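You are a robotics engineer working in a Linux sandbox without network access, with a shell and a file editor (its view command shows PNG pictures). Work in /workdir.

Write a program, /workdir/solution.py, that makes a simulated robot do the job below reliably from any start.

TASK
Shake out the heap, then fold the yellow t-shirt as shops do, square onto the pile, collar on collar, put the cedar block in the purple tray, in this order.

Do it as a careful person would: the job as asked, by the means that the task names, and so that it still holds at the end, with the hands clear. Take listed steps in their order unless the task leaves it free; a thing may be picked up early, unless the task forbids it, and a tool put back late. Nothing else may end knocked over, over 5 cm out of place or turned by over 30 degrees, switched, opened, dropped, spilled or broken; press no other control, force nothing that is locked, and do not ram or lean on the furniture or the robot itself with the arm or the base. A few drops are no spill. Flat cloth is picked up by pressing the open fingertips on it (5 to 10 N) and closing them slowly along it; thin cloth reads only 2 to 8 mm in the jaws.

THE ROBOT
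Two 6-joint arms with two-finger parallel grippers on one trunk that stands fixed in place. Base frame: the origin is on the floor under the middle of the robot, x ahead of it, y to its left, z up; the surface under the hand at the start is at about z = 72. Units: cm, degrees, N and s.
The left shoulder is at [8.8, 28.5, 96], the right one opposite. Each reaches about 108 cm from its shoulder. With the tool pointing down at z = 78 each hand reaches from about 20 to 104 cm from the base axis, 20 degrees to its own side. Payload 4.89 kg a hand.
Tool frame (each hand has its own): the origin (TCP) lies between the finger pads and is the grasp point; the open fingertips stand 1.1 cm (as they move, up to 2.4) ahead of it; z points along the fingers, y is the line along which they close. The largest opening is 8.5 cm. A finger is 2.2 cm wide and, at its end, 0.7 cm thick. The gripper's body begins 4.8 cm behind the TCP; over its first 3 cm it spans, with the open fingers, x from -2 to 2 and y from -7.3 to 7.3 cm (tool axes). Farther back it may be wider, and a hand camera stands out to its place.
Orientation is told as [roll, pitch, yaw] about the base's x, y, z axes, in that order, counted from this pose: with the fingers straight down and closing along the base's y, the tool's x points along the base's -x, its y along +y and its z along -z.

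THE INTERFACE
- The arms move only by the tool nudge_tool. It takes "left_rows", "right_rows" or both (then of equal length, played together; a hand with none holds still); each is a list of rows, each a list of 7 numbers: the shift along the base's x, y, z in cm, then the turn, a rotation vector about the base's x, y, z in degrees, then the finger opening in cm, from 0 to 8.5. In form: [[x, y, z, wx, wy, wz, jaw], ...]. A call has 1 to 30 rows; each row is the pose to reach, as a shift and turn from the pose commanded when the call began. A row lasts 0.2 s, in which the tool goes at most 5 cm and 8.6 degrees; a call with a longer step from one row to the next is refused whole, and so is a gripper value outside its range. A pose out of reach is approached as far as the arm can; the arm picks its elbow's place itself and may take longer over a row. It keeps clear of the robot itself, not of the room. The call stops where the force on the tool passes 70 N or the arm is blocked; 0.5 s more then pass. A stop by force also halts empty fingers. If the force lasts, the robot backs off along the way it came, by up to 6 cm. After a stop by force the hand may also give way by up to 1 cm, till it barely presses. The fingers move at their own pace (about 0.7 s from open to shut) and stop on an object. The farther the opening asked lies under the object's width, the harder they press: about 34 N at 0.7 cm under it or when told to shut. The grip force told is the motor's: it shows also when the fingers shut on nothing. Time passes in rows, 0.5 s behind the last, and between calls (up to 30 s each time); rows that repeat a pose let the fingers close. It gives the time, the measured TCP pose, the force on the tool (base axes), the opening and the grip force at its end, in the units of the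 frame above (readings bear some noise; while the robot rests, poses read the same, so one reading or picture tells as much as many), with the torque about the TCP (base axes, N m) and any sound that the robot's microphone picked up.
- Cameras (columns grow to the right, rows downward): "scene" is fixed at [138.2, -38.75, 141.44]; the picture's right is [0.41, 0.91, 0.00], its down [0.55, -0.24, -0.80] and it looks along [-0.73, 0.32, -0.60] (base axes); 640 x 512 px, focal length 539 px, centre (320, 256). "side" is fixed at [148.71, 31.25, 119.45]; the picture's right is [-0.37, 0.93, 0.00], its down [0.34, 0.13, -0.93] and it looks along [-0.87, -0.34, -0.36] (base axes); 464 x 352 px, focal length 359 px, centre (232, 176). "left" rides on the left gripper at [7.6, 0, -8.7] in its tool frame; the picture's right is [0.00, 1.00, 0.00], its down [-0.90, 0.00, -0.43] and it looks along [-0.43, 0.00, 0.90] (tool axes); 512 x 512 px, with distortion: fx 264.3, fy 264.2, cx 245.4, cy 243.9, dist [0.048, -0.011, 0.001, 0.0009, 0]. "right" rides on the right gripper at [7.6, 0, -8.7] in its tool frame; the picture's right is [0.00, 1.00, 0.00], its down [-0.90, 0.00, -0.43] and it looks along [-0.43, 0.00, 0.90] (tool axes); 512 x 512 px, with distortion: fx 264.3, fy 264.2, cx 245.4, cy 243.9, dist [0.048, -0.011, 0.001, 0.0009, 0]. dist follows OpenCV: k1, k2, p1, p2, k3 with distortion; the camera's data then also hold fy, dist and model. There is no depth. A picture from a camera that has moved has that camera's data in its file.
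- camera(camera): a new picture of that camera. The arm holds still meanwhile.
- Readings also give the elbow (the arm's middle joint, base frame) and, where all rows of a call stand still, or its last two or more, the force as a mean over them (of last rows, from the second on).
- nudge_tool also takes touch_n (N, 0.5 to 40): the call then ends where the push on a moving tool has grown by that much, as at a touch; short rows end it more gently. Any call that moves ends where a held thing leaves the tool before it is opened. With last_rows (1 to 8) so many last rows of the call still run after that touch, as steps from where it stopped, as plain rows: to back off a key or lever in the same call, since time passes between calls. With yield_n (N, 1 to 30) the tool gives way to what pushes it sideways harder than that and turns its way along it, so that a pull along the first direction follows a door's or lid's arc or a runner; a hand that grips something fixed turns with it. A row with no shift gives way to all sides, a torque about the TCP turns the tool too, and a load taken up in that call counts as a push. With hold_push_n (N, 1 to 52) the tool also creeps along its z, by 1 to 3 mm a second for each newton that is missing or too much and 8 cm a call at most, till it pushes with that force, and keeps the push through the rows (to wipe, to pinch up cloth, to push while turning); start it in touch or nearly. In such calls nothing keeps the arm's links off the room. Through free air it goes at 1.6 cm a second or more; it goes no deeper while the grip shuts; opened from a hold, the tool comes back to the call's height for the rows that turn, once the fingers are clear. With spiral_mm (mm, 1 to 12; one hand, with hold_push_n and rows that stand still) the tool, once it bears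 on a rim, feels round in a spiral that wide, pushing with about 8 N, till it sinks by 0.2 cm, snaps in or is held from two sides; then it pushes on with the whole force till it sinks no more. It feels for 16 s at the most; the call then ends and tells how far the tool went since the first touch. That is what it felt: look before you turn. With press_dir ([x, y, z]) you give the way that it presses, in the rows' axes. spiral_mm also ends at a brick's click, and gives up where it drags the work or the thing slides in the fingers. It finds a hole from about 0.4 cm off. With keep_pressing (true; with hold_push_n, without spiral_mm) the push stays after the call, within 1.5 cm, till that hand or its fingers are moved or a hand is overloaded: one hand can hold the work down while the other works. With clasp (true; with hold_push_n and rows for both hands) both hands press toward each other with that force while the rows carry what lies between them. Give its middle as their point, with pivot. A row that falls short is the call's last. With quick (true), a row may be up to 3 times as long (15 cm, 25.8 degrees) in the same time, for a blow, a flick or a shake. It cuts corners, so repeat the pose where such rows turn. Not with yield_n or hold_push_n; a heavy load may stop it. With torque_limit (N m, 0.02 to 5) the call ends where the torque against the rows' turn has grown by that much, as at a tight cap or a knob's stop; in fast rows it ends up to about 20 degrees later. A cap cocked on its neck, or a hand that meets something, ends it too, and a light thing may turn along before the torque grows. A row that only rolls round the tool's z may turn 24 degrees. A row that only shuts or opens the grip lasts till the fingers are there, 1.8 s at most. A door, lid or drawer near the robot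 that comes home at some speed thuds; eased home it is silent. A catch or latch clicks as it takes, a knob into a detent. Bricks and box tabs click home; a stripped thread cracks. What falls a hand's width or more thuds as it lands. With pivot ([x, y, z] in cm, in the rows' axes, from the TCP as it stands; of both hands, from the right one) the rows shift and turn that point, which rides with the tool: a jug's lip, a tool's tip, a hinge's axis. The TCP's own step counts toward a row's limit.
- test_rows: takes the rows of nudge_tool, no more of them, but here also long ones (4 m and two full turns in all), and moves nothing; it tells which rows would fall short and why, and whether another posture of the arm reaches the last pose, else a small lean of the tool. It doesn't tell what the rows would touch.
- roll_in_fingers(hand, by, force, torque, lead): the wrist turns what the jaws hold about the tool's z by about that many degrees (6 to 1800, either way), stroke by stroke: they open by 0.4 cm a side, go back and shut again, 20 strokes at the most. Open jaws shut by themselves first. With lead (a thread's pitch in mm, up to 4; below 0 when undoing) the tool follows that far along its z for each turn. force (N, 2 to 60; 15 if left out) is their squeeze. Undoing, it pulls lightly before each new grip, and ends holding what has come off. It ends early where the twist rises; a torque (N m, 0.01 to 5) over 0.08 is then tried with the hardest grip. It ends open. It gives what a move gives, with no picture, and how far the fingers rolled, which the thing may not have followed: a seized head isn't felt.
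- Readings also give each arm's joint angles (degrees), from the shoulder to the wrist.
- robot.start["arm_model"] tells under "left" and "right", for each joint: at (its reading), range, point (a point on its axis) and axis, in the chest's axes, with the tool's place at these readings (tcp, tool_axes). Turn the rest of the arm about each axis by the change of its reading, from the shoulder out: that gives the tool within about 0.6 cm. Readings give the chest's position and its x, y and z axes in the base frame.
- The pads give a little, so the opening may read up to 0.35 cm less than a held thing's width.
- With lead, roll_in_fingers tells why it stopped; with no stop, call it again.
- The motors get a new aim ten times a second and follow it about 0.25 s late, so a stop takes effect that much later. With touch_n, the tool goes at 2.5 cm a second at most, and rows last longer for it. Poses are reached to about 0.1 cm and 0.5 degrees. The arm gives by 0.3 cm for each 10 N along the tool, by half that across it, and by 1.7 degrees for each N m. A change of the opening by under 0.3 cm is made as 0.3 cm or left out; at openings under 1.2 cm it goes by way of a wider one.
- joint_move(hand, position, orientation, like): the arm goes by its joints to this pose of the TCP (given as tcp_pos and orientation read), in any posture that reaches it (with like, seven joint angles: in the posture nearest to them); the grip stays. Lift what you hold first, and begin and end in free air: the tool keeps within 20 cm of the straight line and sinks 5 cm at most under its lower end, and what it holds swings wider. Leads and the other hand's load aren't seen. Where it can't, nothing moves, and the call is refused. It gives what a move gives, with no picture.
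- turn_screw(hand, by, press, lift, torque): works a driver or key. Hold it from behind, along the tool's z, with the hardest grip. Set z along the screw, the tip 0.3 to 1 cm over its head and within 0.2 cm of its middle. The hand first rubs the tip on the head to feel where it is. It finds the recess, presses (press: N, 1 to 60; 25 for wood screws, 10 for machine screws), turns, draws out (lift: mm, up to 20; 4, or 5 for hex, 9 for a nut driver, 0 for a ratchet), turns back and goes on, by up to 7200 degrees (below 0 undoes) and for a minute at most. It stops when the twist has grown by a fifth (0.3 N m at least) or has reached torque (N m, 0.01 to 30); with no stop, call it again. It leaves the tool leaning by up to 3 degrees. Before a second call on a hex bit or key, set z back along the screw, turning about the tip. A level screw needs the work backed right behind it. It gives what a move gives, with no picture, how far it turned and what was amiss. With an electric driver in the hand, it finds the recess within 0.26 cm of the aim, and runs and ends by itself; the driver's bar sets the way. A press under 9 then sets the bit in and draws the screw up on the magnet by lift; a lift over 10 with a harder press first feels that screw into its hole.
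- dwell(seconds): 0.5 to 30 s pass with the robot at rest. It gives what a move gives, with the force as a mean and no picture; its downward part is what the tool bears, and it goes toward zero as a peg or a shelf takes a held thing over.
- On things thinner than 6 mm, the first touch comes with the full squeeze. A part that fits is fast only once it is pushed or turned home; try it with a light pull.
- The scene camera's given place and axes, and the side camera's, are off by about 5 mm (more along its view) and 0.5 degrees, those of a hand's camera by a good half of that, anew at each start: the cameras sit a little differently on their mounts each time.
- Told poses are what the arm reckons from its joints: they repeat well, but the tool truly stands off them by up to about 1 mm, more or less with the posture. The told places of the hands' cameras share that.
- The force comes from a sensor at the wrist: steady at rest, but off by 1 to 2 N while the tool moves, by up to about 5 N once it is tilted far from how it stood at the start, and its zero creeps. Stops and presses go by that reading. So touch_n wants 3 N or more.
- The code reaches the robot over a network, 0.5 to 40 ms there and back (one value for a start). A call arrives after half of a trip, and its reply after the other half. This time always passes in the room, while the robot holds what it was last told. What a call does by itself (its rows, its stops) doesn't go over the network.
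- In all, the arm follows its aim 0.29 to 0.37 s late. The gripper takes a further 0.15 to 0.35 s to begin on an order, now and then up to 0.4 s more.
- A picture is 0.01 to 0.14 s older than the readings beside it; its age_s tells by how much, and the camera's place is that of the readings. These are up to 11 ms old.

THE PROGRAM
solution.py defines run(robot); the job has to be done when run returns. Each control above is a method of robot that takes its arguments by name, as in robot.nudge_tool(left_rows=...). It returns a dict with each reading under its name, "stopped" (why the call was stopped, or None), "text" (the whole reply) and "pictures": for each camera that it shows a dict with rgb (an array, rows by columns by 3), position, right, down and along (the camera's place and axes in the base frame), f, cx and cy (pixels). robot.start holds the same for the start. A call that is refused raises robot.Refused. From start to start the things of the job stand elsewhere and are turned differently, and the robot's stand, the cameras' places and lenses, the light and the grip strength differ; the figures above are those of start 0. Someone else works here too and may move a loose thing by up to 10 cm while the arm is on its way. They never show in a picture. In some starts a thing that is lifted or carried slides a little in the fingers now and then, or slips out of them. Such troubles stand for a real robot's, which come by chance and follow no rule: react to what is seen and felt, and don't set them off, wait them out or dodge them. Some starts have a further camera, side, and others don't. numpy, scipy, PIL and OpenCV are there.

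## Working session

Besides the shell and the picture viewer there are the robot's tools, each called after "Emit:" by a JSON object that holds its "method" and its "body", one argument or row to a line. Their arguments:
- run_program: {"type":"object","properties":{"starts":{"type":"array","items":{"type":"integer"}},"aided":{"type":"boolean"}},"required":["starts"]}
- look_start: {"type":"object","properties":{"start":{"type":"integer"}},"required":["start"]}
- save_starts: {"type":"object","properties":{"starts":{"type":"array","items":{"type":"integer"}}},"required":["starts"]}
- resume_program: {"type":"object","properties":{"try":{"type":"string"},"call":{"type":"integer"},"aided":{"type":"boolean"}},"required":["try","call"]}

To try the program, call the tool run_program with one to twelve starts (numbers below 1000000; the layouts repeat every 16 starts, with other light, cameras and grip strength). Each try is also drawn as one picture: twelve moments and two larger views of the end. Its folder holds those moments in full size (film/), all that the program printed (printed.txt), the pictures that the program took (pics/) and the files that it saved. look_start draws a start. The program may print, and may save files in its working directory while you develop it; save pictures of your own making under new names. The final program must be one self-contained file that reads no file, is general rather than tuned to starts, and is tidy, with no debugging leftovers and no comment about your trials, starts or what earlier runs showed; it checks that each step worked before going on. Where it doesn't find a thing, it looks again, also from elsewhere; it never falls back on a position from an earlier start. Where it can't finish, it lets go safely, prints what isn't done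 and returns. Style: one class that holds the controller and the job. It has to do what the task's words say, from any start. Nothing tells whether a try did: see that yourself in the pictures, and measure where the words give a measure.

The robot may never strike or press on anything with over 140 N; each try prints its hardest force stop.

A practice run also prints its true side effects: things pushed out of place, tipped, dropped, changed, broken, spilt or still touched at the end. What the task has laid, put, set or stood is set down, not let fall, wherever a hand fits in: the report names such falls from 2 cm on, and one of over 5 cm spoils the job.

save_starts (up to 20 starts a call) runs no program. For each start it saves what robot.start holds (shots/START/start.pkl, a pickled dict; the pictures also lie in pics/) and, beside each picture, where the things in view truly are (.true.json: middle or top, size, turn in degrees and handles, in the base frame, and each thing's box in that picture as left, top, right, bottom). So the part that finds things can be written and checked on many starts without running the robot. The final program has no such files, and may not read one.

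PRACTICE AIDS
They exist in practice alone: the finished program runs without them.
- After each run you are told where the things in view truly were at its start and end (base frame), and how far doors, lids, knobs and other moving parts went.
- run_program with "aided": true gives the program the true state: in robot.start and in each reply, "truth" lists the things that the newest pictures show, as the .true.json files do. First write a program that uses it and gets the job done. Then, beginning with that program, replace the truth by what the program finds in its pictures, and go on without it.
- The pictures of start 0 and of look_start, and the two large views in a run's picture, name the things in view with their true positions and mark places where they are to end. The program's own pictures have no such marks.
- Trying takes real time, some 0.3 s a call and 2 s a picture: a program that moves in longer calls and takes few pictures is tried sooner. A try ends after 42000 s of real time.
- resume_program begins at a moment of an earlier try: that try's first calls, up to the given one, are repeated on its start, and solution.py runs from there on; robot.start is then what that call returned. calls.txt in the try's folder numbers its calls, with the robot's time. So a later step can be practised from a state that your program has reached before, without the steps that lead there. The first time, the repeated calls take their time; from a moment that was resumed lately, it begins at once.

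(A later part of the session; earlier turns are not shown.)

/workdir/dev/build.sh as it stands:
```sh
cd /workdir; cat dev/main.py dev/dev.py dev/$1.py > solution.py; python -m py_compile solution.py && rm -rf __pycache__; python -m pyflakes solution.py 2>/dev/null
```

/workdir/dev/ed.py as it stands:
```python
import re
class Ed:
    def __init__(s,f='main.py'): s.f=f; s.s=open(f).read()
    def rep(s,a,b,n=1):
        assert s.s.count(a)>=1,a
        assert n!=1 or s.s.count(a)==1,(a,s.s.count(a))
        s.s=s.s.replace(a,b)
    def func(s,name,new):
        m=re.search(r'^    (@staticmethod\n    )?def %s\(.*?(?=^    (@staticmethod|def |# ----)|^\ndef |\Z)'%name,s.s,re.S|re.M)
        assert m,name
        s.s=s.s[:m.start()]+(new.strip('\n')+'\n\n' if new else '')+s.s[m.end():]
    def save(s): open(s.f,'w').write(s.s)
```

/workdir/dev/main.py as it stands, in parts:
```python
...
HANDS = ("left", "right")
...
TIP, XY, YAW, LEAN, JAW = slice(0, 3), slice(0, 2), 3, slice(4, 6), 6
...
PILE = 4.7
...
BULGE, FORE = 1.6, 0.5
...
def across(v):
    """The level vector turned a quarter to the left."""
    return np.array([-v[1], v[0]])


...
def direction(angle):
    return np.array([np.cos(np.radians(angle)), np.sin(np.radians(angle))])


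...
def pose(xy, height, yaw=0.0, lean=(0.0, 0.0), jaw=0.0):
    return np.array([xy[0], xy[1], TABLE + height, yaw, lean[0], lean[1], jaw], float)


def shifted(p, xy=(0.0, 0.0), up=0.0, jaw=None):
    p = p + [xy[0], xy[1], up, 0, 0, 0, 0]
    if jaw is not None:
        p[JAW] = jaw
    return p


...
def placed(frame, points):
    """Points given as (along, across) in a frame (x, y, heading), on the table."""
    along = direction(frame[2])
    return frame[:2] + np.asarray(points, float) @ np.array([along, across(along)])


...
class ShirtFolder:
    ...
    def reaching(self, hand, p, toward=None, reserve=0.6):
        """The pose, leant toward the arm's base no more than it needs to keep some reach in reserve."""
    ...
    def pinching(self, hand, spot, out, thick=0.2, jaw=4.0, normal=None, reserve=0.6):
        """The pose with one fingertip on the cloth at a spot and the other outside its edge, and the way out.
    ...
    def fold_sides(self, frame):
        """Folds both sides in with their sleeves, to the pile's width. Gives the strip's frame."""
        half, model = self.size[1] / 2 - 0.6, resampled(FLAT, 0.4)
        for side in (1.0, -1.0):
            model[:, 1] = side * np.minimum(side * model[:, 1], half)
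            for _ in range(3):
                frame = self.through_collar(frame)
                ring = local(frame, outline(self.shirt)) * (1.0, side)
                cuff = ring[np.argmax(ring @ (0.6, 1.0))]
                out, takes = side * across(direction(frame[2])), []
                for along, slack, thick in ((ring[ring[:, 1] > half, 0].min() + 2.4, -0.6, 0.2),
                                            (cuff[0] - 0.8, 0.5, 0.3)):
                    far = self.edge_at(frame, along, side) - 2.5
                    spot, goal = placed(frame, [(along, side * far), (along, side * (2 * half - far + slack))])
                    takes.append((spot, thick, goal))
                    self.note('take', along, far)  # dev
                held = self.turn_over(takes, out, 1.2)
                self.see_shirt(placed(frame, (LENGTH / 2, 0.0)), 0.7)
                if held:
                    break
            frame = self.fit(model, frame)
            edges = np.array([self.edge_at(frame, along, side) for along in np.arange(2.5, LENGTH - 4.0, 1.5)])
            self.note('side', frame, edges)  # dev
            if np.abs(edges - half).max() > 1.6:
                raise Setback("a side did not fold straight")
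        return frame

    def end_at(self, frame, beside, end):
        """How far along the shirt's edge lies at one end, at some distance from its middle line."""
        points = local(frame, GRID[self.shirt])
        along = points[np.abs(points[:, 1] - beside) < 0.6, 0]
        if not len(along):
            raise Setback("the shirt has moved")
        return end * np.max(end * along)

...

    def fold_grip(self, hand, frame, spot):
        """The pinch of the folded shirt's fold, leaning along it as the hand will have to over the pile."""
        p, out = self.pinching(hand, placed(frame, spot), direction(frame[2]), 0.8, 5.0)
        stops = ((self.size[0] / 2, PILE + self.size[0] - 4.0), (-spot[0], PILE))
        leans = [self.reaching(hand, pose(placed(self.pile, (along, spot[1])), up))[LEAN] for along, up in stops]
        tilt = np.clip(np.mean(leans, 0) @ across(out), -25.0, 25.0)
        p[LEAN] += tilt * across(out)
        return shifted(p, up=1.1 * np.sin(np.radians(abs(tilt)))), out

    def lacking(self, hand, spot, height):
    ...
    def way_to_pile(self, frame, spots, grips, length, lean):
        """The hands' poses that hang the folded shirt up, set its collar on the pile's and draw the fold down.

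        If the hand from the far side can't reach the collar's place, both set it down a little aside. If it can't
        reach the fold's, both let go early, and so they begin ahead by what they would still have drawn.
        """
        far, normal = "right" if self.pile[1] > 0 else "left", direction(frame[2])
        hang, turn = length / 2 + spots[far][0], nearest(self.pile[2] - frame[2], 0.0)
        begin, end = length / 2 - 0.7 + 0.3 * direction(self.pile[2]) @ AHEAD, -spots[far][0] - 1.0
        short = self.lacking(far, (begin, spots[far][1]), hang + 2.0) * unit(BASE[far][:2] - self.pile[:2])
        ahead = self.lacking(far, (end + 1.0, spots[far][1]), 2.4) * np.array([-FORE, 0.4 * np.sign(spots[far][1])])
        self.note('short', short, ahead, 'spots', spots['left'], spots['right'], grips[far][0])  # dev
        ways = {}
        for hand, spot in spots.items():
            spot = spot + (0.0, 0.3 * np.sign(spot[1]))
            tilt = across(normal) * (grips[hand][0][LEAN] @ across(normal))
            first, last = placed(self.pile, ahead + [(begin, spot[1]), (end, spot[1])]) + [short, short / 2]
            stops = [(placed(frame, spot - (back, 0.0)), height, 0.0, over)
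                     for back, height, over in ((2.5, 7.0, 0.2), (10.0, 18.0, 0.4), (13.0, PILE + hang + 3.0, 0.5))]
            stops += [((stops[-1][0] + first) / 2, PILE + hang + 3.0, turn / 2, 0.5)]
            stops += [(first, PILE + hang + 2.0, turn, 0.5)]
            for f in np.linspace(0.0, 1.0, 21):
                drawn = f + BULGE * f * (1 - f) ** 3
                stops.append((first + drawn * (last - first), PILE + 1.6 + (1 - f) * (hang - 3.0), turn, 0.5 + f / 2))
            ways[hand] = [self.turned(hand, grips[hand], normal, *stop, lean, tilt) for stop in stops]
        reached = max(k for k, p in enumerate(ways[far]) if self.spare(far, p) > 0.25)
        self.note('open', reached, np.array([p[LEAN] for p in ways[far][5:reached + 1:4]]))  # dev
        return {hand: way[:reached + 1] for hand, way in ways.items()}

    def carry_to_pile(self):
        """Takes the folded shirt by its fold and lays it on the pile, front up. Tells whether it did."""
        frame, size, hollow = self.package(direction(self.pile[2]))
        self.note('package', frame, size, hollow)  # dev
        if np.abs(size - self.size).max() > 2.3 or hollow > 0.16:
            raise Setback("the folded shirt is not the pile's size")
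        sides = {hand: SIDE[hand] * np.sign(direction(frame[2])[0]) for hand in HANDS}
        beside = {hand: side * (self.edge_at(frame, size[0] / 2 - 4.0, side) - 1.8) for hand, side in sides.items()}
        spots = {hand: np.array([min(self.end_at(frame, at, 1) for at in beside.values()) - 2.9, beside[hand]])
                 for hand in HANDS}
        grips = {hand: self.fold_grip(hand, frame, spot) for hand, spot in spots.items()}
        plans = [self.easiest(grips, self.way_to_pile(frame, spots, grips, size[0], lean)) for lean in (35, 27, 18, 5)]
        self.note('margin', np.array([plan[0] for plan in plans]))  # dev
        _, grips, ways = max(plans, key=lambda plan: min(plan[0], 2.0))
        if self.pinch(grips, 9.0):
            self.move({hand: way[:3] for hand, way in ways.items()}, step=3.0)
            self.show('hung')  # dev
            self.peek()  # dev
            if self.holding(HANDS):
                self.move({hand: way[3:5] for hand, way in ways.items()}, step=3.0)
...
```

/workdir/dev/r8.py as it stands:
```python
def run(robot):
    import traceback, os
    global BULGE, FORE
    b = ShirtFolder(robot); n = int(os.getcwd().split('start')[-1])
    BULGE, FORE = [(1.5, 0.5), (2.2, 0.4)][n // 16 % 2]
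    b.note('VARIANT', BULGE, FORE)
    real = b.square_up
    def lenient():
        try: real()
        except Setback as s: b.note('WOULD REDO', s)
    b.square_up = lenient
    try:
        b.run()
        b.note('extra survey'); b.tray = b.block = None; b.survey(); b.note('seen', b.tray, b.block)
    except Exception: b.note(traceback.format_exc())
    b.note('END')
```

View /workdir/dev/o.png

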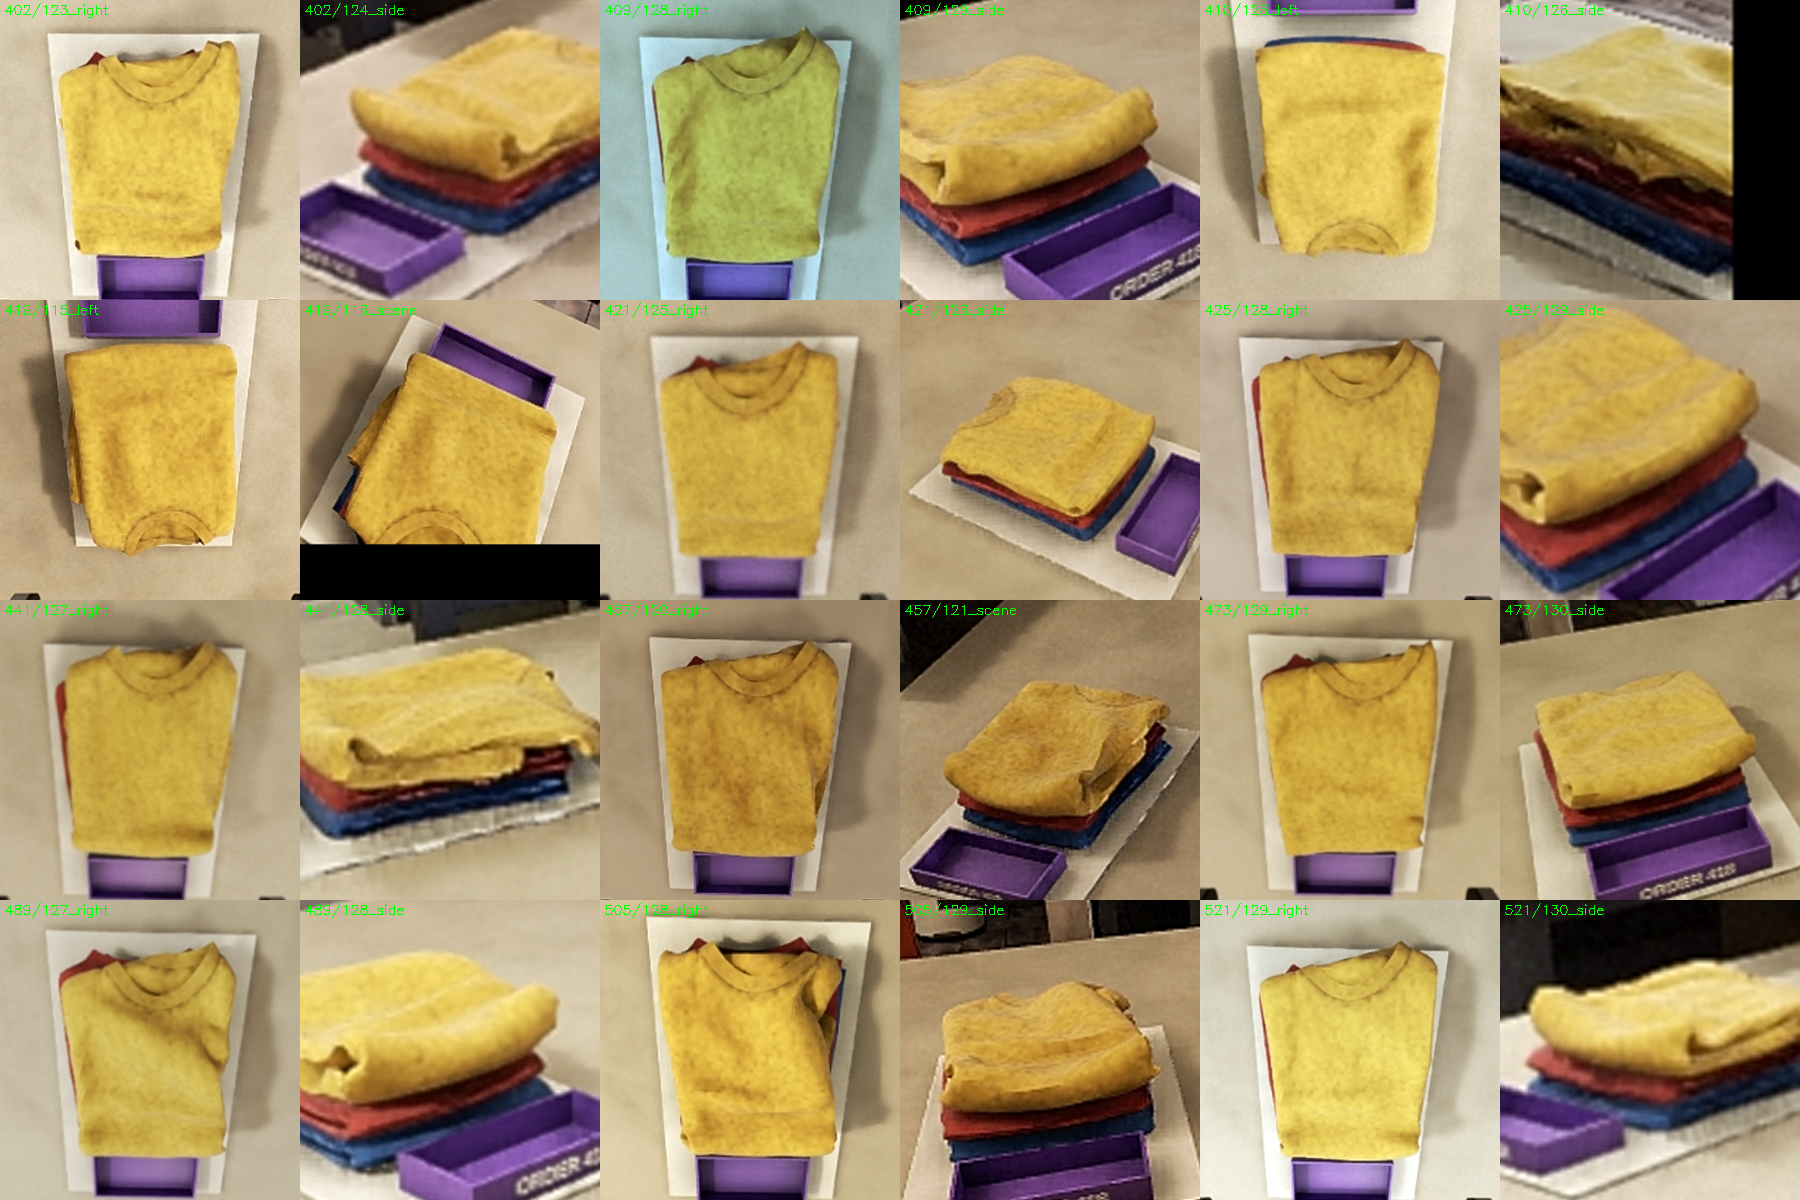

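```bash
cd /workdir; python dev/fin.py 028 300 5 "HEM:0:0,hung:0:0,over:0:0,laid:-1:0,on pile:0:0" 489 505 457 521 419; for s in 489 505 521 419; do grep -h "pinched\|hung\|over\|laid" runs/028_start$s/log.txt | tail -4 | cut -c14-260; done
```

```text
   pinched | [ 65.2 7.9 72.6 -86. -7.8 24.9] F [-0.2, -0.1, 4.7] T [-24.0, 9.0] w 0.68 j -74 -74 | [66.1 -6.5 72.5 93.9 -5.7 -0.3] F [-2.5, -0.4, 10.9] T [-2.0, -6.0] w 0.81 j -74 74
   hung | [ 78.4 9.1 98.5 -86.1 -1.8 25.1] F [1.0, -0.1, -1.0] T [-19.0, 12.0] w 0.64 j -78 -79 | [79.4 -6. 98.5 94. -0. 0.2] F [-0.6, 1.9, -0.6] T [-7.0, -7.0] w 0.75 j -77 77
   over | [ 72.3 -31.9 97.5 -88.9 -6.9 28. ] F [1.1, 0.1, -1.0] T [-22.0, 17.0] w 0.64 j -50 -50 | [ 72.6 -47. 97.4 90.8 0.2 0.2] F [0.1, 2.2, -0.5] T [-13.0, 1.0] w 0.75 j -106 107
   laid | [ 87.5 -31.6 81.5 -89. -46.9 42. ] F [2.3, -1.3, -1.8] T [-21.0, 4.0] w 0.64 j -51 -51 | [ 87.7 -46.7 81.5 90.8 18.6 1.2] F [-0.6, 1.7, 0.9] T [8.0, -8.0] w 0.72 j -101 101
   pinched | [ 66.6 6.9 72.7 -87.1 -7.4 24.7] F [-2.5, -0.9, 6.5] T [-18.0, -13.0] w 0.68 j -74 -74 | [ 67.4 -7.3 72.5 -86.7 -6. -0.6] F [-3.5, 0.6, 10.6] T [-7.0, -22.0] w 0.81 j 106 -106
   hung | [ 79.8 8.1 97.9 -86.9 -1.6 25. ] F [0.5, -1.0, -1.0] T [-14.0, 1.0] w 0.68 j -79 -79 | [ 80.6 -6.8 97.8 -86.6 -0.3 -0. ] F [-0.9, 1.7, -0.3] T [4.0, -13.0] w 0.78 j 103 -103
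   over | [ 72. -32.5 96.8 -89. -6.6 28.1] F [-0.8, -1.4, 0.0] T [-3.0, -8.0] w 0.68 j -50 -50 | [ 72.3 -47.3 96.9 -89. -0.2 -0.2] F [-0.1, 2.3, 0.2] T [-10.0, -1.0] w 0.78 j 73 -73
   laid | [ 86.7 -32.2 81.4 -88.9 -46.3 42.3] F [-2.8, -2.1, 0.4] T [2.0, -6.0] w 0.65 j -50 -51 | [ 87.1 -47.1 81.5 -89.2 19.7 0.8] F [-1.0, 3.1, -0.5] T [-8.0, -5.0] w 0.71 j 78 -78
   pinched | [ 65.1 8.4 72.6 -89.5 -6.2 25. ] F [-0.6, -1.8, 4.7] T [-8.0, 6.0] w 0.64 j -78 -79 | [65.2 -5.7 72.5 90.7 -5.8 -0.2] F [-2.1, -0.3, 10.3] T [5.0, 2.0] w 0.64 j -70 69
   hung | [ 78.3 8.8 98.7 -89.3 -0.7 24.9] F [0.7, -3.7, -2.0] T [15.0, 6.0] w 0.61 j -82 -82 | [78.4 -5.9 98.6 90.4 -0. 0.4] F [0.5, 0.8, 0.3] T [12.0, 7.0] w 0.64 j -73 73
   over | [ 71.8 -32.4 97.7 -89.2 -6.1 28.3] F [1.6, -3.4, -2.1] T [5.0, 17.0] w 0.61 j -50 -50 | [ 71.9 -47.1 97.6 90.5 -0. 0.1] F [0.4, 1.7, -0.3] T [3.0, 6.0] w 0.64 j -107 107
   laid | [ 87.1 -32.1 81.6 -89.4 -46.7 42.5] F [5.5, -4.8, -3.9] T [-22.0, 8.0] w 0.61 j -51 -51 | [ 87.3 -46.9 81.5 90.5 19.3 0.8] F [-0.3, 4.3, 1.9] T [-15.0, -7.0] w 0.61 j -101 101
   pinched | [64.5 4.7 72.5 89.8 5.4 0.3] F [2.7, 1.0, 9.8] T [-1.0, 16.0] w 0.85 j 110 110 | [ 64.4 -9.7 72.6 89.9 5.6 -25.1] F [1.8, 0.0, 2.7] T [23.0, 15.0] w 0.65 j -84 83
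   hung | [51.1 5. 99.1 89.8 -0.1 0.2] F [0.4, -1.8, -0.7] T [9.0, 5.0] w 0.82 j 116 116 | [ 51.1 -10. 99.1 89.8 0. -24.8] F [0.6, 0.6, -1.4] T [12.0, 7.0] w 0.61 j -80 80
   over | [63.8 66.8 98.1 92.3 0.2 -0.1] F [0.5, -3.0, 0.2] T [0.0, 7.0] w 0.82 j 57 57 | [ 64.4 51.7 98.1 92.4 -35.3 -57.2] F [2.2, 1.1, 0.3] T [-5.0, 18.0] w 0.51 j -38 38
   laid | [ 44.4 67. 78.4 92.2 -17.7 -0.6] F [0.5, -2.1, 0.9] T [13.0, 0.0] w 0.82 j 34 34 | [ 45.1 52. 78.4 92.2 -18.1 -25.6] F [1.1, 0.3, 1.1] T [10.0, 6.0] w 0.51 j -32 32
```

View /workdir/dev/o.png

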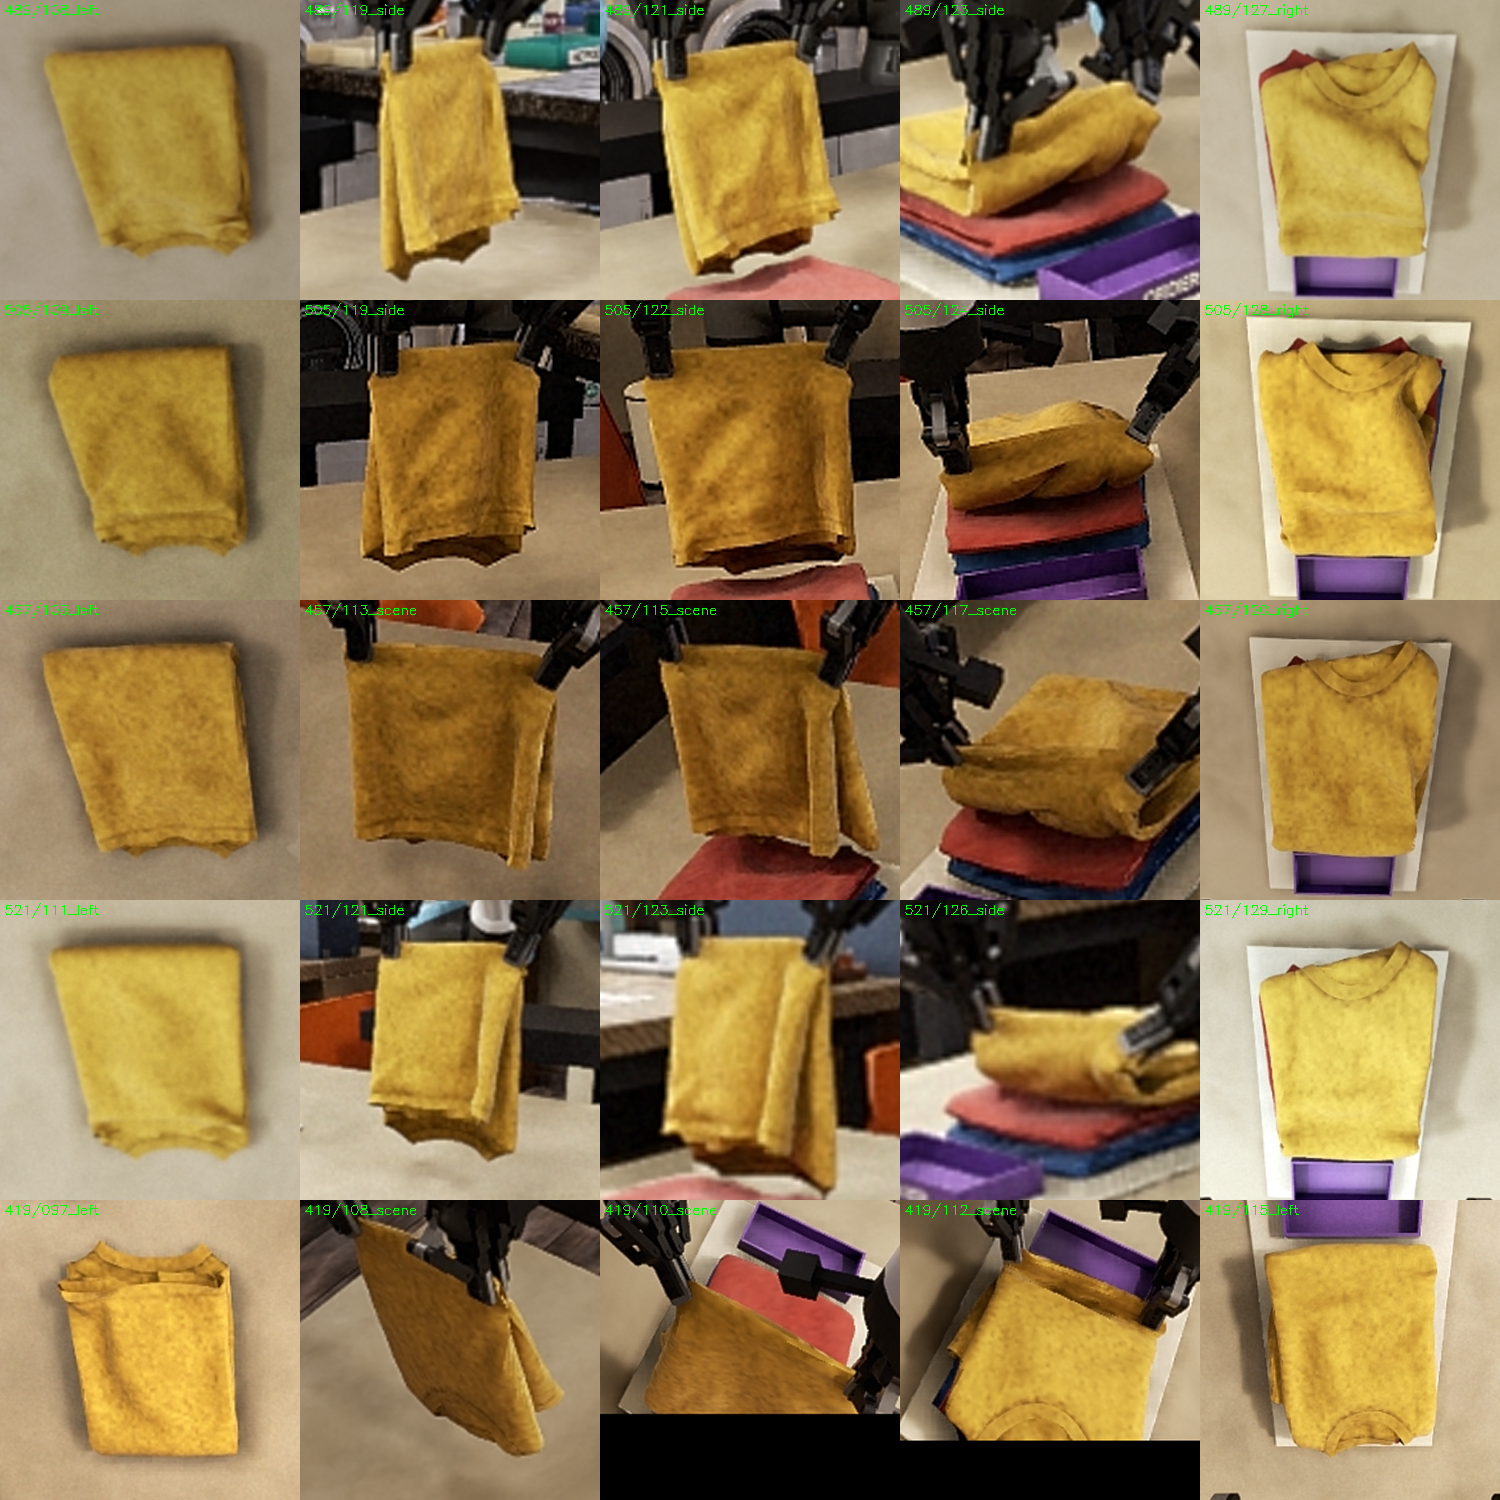

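```bash
cd /workdir; cat > dev/hist.sh <<'EOF'
cd /workdir; for L in $*; do echo "#### $L"; for d in runs/0{2[4-9],[3-9]?}_start*; do s=${d##*start}; if [ -f $d/log.txt ] && [ $((s%16)) = $L ]; then grep -h "on pile" $d/log.txt | sed "s#^.*on pile#${d#runs/}#"; fi; done; done
EOF
bash dev/hist.sh 3 13 1 4 10 14 11 15 0 2 6 7 12 5 8 2>/dev/null
```

```text
#### 3
024_start243 [0.1, -1.4] -3.82 [22.7, 18.6] 0.07 [[0.2, -1.4], [-0.3, 1.4]] 0.62
024_start83 [-0.8, -1.0] 3.74 [22.4, 20.4] 0.16 [[-1.0, -0.1], [0.4, 1.0]] 1.87
024_start83 [-0.5, -1.1] -0.85 [22.7, 19.3] 0.13 [[-0.8, -1.2], [0.4, 0.9]] 1.08
025_start307 [0.0, -1.2] -1.31 [23.0, 19.0] 0.12 [[0.0, -1.2], [0.2, 1.3]] 1.06
026_start1603 [-0.5, -1.0] -0.49 [23.2, 18.9] 0.1 [[-0.5, -1.1], [0.8, 0.9]] 0.6
026_start1603 [-0.9, -1.3] -2.9 [22.3, 19.8] 0.08 [[-1.0, -1.1], [0.7, 1.8]] 1.0
027_start339 [-0.4, -1.4] -2.62 [22.0, 18.8] 0.08 [[-0.9, -1.3], [0.2, 1.7]] 0.67
028_start419 [-0.8, -0.9] 2.35 [23.8, 20.0] 0.14 [[-0.2, -0.3], [1.1, 1.1]] 1.82
#### 13
024_start205 [0.1, 0.3] 1.48 [22.4, 19.4] 0.11 [[0.0, 0.6], [-0.2, -0.3]] 1.17
025_start317 [0.1, -0.0] 0.28 [22.2, 18.9] 0.09 [[-0.2, -0.2], [-0.5, -0.1]] 0.64
027_start349 [-0.5, 0.4] 2.07 [22.5, 19.7] 0.1 [[-0.7, 0.8], [0.5, -0.3]] 0.87
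#### 1
025_start305 [-0.2, 0.4] 1.0 [21.9, 18.9] 0.11 [[-0.7, 0.3], [-0.2, -0.6]] 0.77
026_start1601 [0.2, -0.1] -0.97 [22.7, 19.5] 0.08 [[0.1, -0.0], [-0.2, 0.2]] 0.92
026_start1601 [0.3, -0.3] -0.26 [22.9, 19.1] 0.07 [[0.4, -0.3], [-0.2, 0.3]] 0.57
027_start337 [0.3, 0.5] 1.49 [22.3, 19.7] 0.08 [[0.0, 0.8], [-0.6, -0.3]] 0.76
#### 4
024_start212 [-0.9, -0.2] -1.49 [21.3, 18.8] 0.09 [[-1.8, -0.4], [0.3, 0.2]] 0.91
025_start1604 [-0.2, 0.2] 0.9 [21.4, 18.0] 0.07 [[-0.7, -0.2], [-0.5, -0.7]] 0.53
025_start1604 [-0.2, -0.1] -0.24 [21.7, 18.8] 0.07 [[-0.6, -0.3], [-0.2, -0.0]] 0.5
026_start324 [0.2, 0.0] 2.51 [21.8, 19.3] 0.1 [[-0.3, 0.5], [-0.7, -0.0]] 0.78
027_start340 [0.1, 0.1] -0.63 [21.9, 18.6] 0.08 [[-0.2, -0.1], [-0.2, -0.2]] 0.9
#### 10
027_start346 [-0.5, 0.3] 2.22 [22.0, 18.8] 0.1 [[-0.9, 0.5], [0.1, -0.3]] 0.63
028_start410 [0.6, -0.2] -1.64 [22.3, 19.2] 0.1 [[0.7, -0.2], [-0.5, 0.4]] 1.08
#### 14
024_start206 [-0.6, 0.2] 0.58 [21.4, 19.5] 0.11 [[-1.4, 0.4], [-0.2, -0.0]] 0.83
026_start1614 [-0.3, -0.1] -0.42 [21.9, 18.2] 0.11 [[-0.6, -0.6], [0.1, -0.2]] 0.84
026_start1614 [0.1, 0.3] -0.68 [22.4, 19.1] 0.1 [[0.0, 0.4], [-0.1, -0.1]] 0.92
#### 11
024_start59 [-0.5, 0.2] -0.03 [22.2, 19.1] 0.09 [[-0.9, 0.1], [0.2, -0.3]] 0.74
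026_start331 [0.0, 0.7] -0.12 [22.6, 19.6] 0.08 [[-0.1, 1.0], [-0.1, -0.4]] 1.18
#### 15
026_start335 [-0.1, 0.1] -3.41 [22.3, 19.5] 0.08 [[-0.2, 0.3], [0.2, 0.4]] 1.09
#### 0
025_start304 [-0.1, -0.4] -3.97 [21.8, 20.1] 0.11 [[-0.1, -0.3], [-0.0, 1.2]] 1.05
026_start320 [-0.4, -0.2] -5.16 [21.6, 18.8] 0.08 [[-1.6, -0.4], [0.0, 0.5]] 0.62
#### 2
024_start210 [0.5, -0.1] -0.91 [23.1, 21.5] 0.13 [[0.3, 0.9], [-0.6, 1.1]] 1.22
024_start210 [1.3, 0.0] -1.87 [23.5, 18.5] 0.07 [[1.0, -0.5], [-1.1, -0.3]] 0.53
024_start210 [0.6, 0.0] -1.82 [23.7, 18.5] 0.08 [[0.5, -0.6], [-0.4, -0.2]] 0.66
025_start306 [-1.0, 0.2] -3.76 [20.5, 18.1] 0.08 [[-1.8, -0.3], [0.1, -0.3]] 0.79
025_start306 [-0.8, 0.2] -3.64 [20.8, 19.1] 0.08 [[-2.2, 0.0], [0.3, 0.2]] 0.86
026_start322 [0.6, -0.0] -0.47 [23.0, 19.1] 0.12 [[0.6, -0.1], [-0.5, 0.2]] 1.21
027_start338 [0.4, 0.1] -1.49 [23.8, 19.3] 0.1 [[0.4, 0.3], [0.0, 0.0]] 0.82
028_start402 [0.2, -0.2] -3.73 [22.9, 18.0] 0.09 [[-0.2, -0.6], [0.1, 0.2]] 0.65
#### 6
025_start310 [1.4, 0.2] -0.89 [22.8, 19.4] 0.09 [[1.1, 0.3], [-1.7, -0.0]] 1.14
#### 7
025_start311 [0.7, -1.0] -2.43 [22.8, 19.1] 0.12 [[0.3, -0.9], [-0.4, 1.2]] 1.35
027_start343 [0.8, -0.2] -1.43 [23.0, 19.3] 0.11 [[0.4, -0.3], [-0.7, 0.4]] 0.98
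#### 12
024_start60 [1.3, 0.4] -3.53 [23.1, 18.8] 0.1 [[1.1, 0.2], [-1.0, -0.1]] 1.12
024_start60 [0.7, 0.2] -0.36 [23.8, 18.9] 0.11 [[1.1, 0.2], [-0.2, -0.2]] 1.7
024_start60 [0.0, -0.4] -3.99 [21.6, 19.7] 0.14 [[-0.9, -0.3], [-1.0, 1.1]] 1.25
025_start316 [0.6, -0.6] -5.48 [23.8, 19.8] 0.14 [[0.4, -0.4], [-0.5, 1.4]] 1.15
026_start1612 [0.2, -0.4] -1.76 [22.8, 18.5] 0.08 [[-0.0, -0.9], [-0.1, 0.3]] 0.67
026_start1612 [-0.1, 0.2] -2.31 [23.0, 18.1] 0.06 [[-0.2, -0.3], [0.3, -0.4]] 0.4
#### 5
025_start309 [0.5, -0.4] -1.42 [23.3, 18.0] 0.09 [[0.5, -1.1], [-0.1, -0.1]] 0.63
026_start1605 [0.2, 0.3] -2.25 [23.3, 18.8] 0.11 [[-0.2, -0.0], [0.1, -0.2]] 0.79
026_start1605 [-0.8, 0.0] -0.01 [21.5, 18.1] 0.09 [[-1.6, -0.5], [-0.1, -0.6]] 0.91
027_start341 [-0.1, 0.3] 3.05 [22.6, 20.6] 0.12 [[-0.5, 1.3], [-0.4, 0.1]] 1.09
027_start341 [0.7, 0.1] -2.12 [23.5, 19.5] 0.07 [[1.0, 0.2], [-0.2, 0.2]] 1.24
028_start421 [0.3, -0.2] -1.78 [22.8, 18.3] 0.09 [[0.1, -0.6], [-0.1, 0.1]] 0.79
#### 8
024_start56 [0.3, -0.0] -1.02 [22.3, 19.1] 0.12 [[-0.3, -0.2], [-0.7, 0.1]] 0.98
026_start328 [0.2, -0.4] -2.3 [23.1, 18.0] 0.1 [[0.1, -0.8], [0.1, -0.0]] 0.54
```

```bash
cd /workdir/dev; cat > e52.py <<'EOF'
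from ed import *
e=Ed()
e.rep('''    def fold_grip(self, hand, frame, spot):
        """The pinch of the folded shirt's fold, leaning along it as the hand will have to over the pile."""
        p, out = self.pinching(hand, placed(frame, spot), direction(frame[2]), 0.8, 5.0)
        stops = ((self.size[0] / 2, PILE + self.size[0] - 4.0), (-spot[0], PILE))
        leans = [self.reaching(hand, pose(placed(self.pile, (along, spot[1])), up))[LEAN] for along, up in stops]
        tilt = np.clip(np.mean(leans, 0) @ across(out), -25.0, 25.0)
        p[LEAN] += tilt * across(out)
        return shifted(p, up=1.1 * np.sin(np.radians(abs(tilt)))), out
''','''    def fold_grip(self, hand, frame, corner):
        """The spot and the pinch near a corner of the fold, leaning along it as the hand will have to over the pile."""
        stops = ((self.size[0] / 2, PILE + self.size[0] - 4.0), (-corner[0], PILE))
        leans = [self.reaching(hand, pose(placed(self.pile, (along, corner[1])), up))[LEAN] for along, up in stops]
        tilt = np.radians(np.clip(np.mean(leans, 0) @ across(direction(frame[2])), -25.0, 25.0))
        spot = corner - (0.0, 2.2 * np.sin(tilt))
        p, out = self.pinching(hand, placed(frame, spot), direction(frame[2]), 0.8, 5.0)
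        p[LEAN] += np.degrees(tilt) * across(out)
        return spot, (shifted(p, up=1.1 * np.sin(abs(tilt))), out)
''')
e.rep('''        spots = {hand: np.array([min(self.end_at(frame, at, 1) for at in beside.values()) - 2.9, beside[hand]])
                 for hand in HANDS}
        grips = {hand: self.fold_grip(hand, frame, spot) for hand, spot in spots.items()}
''','''        along, spots, grips = min(self.end_at(frame, at, 1) for at in beside.values()) - 2.9, {}, {}
        for hand in HANDS:
            spots[hand], grips[hand] = self.fold_grip(hand, frame, np.array([along, beside[hand]]))
''')
e.rep('np.array([-FORE, 0.4 * np.sign(spots[far][1])])','np.array([-FORE, 0.2 * np.sign(spots[far][1])])')
e.rep('.min() + 2.4, -0.6, 0.2)','.min() + 2.4, -1.0, 0.2)')
e.save()
EOF
python e52.py; sed -i 's/\[(1.5, 0.5), (2.2, 0.4)\]\[n \/\/ 16 % 2\]/1.6, 0.45/; /extra survey/d' r8.py; timeout 560 python t5.py 211 217 210 221 2>&1 | grep "carry\|<<<\|Error"; cd ..; sh dev/build.sh r8; rm -rf runs/025_*/pics runs/026_*/pics
```

```text
   carry        t314.9 gap   1.8 spare   0.6 twist  114 
   carry        t311.3 gap   7.0 spare   0.6 twist  109 
   carry        t312.9 gap   3.4 spare   0.5 twist  110 
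   carry        t315.1 gap   2.7 spare   0.6 twist  113 
```

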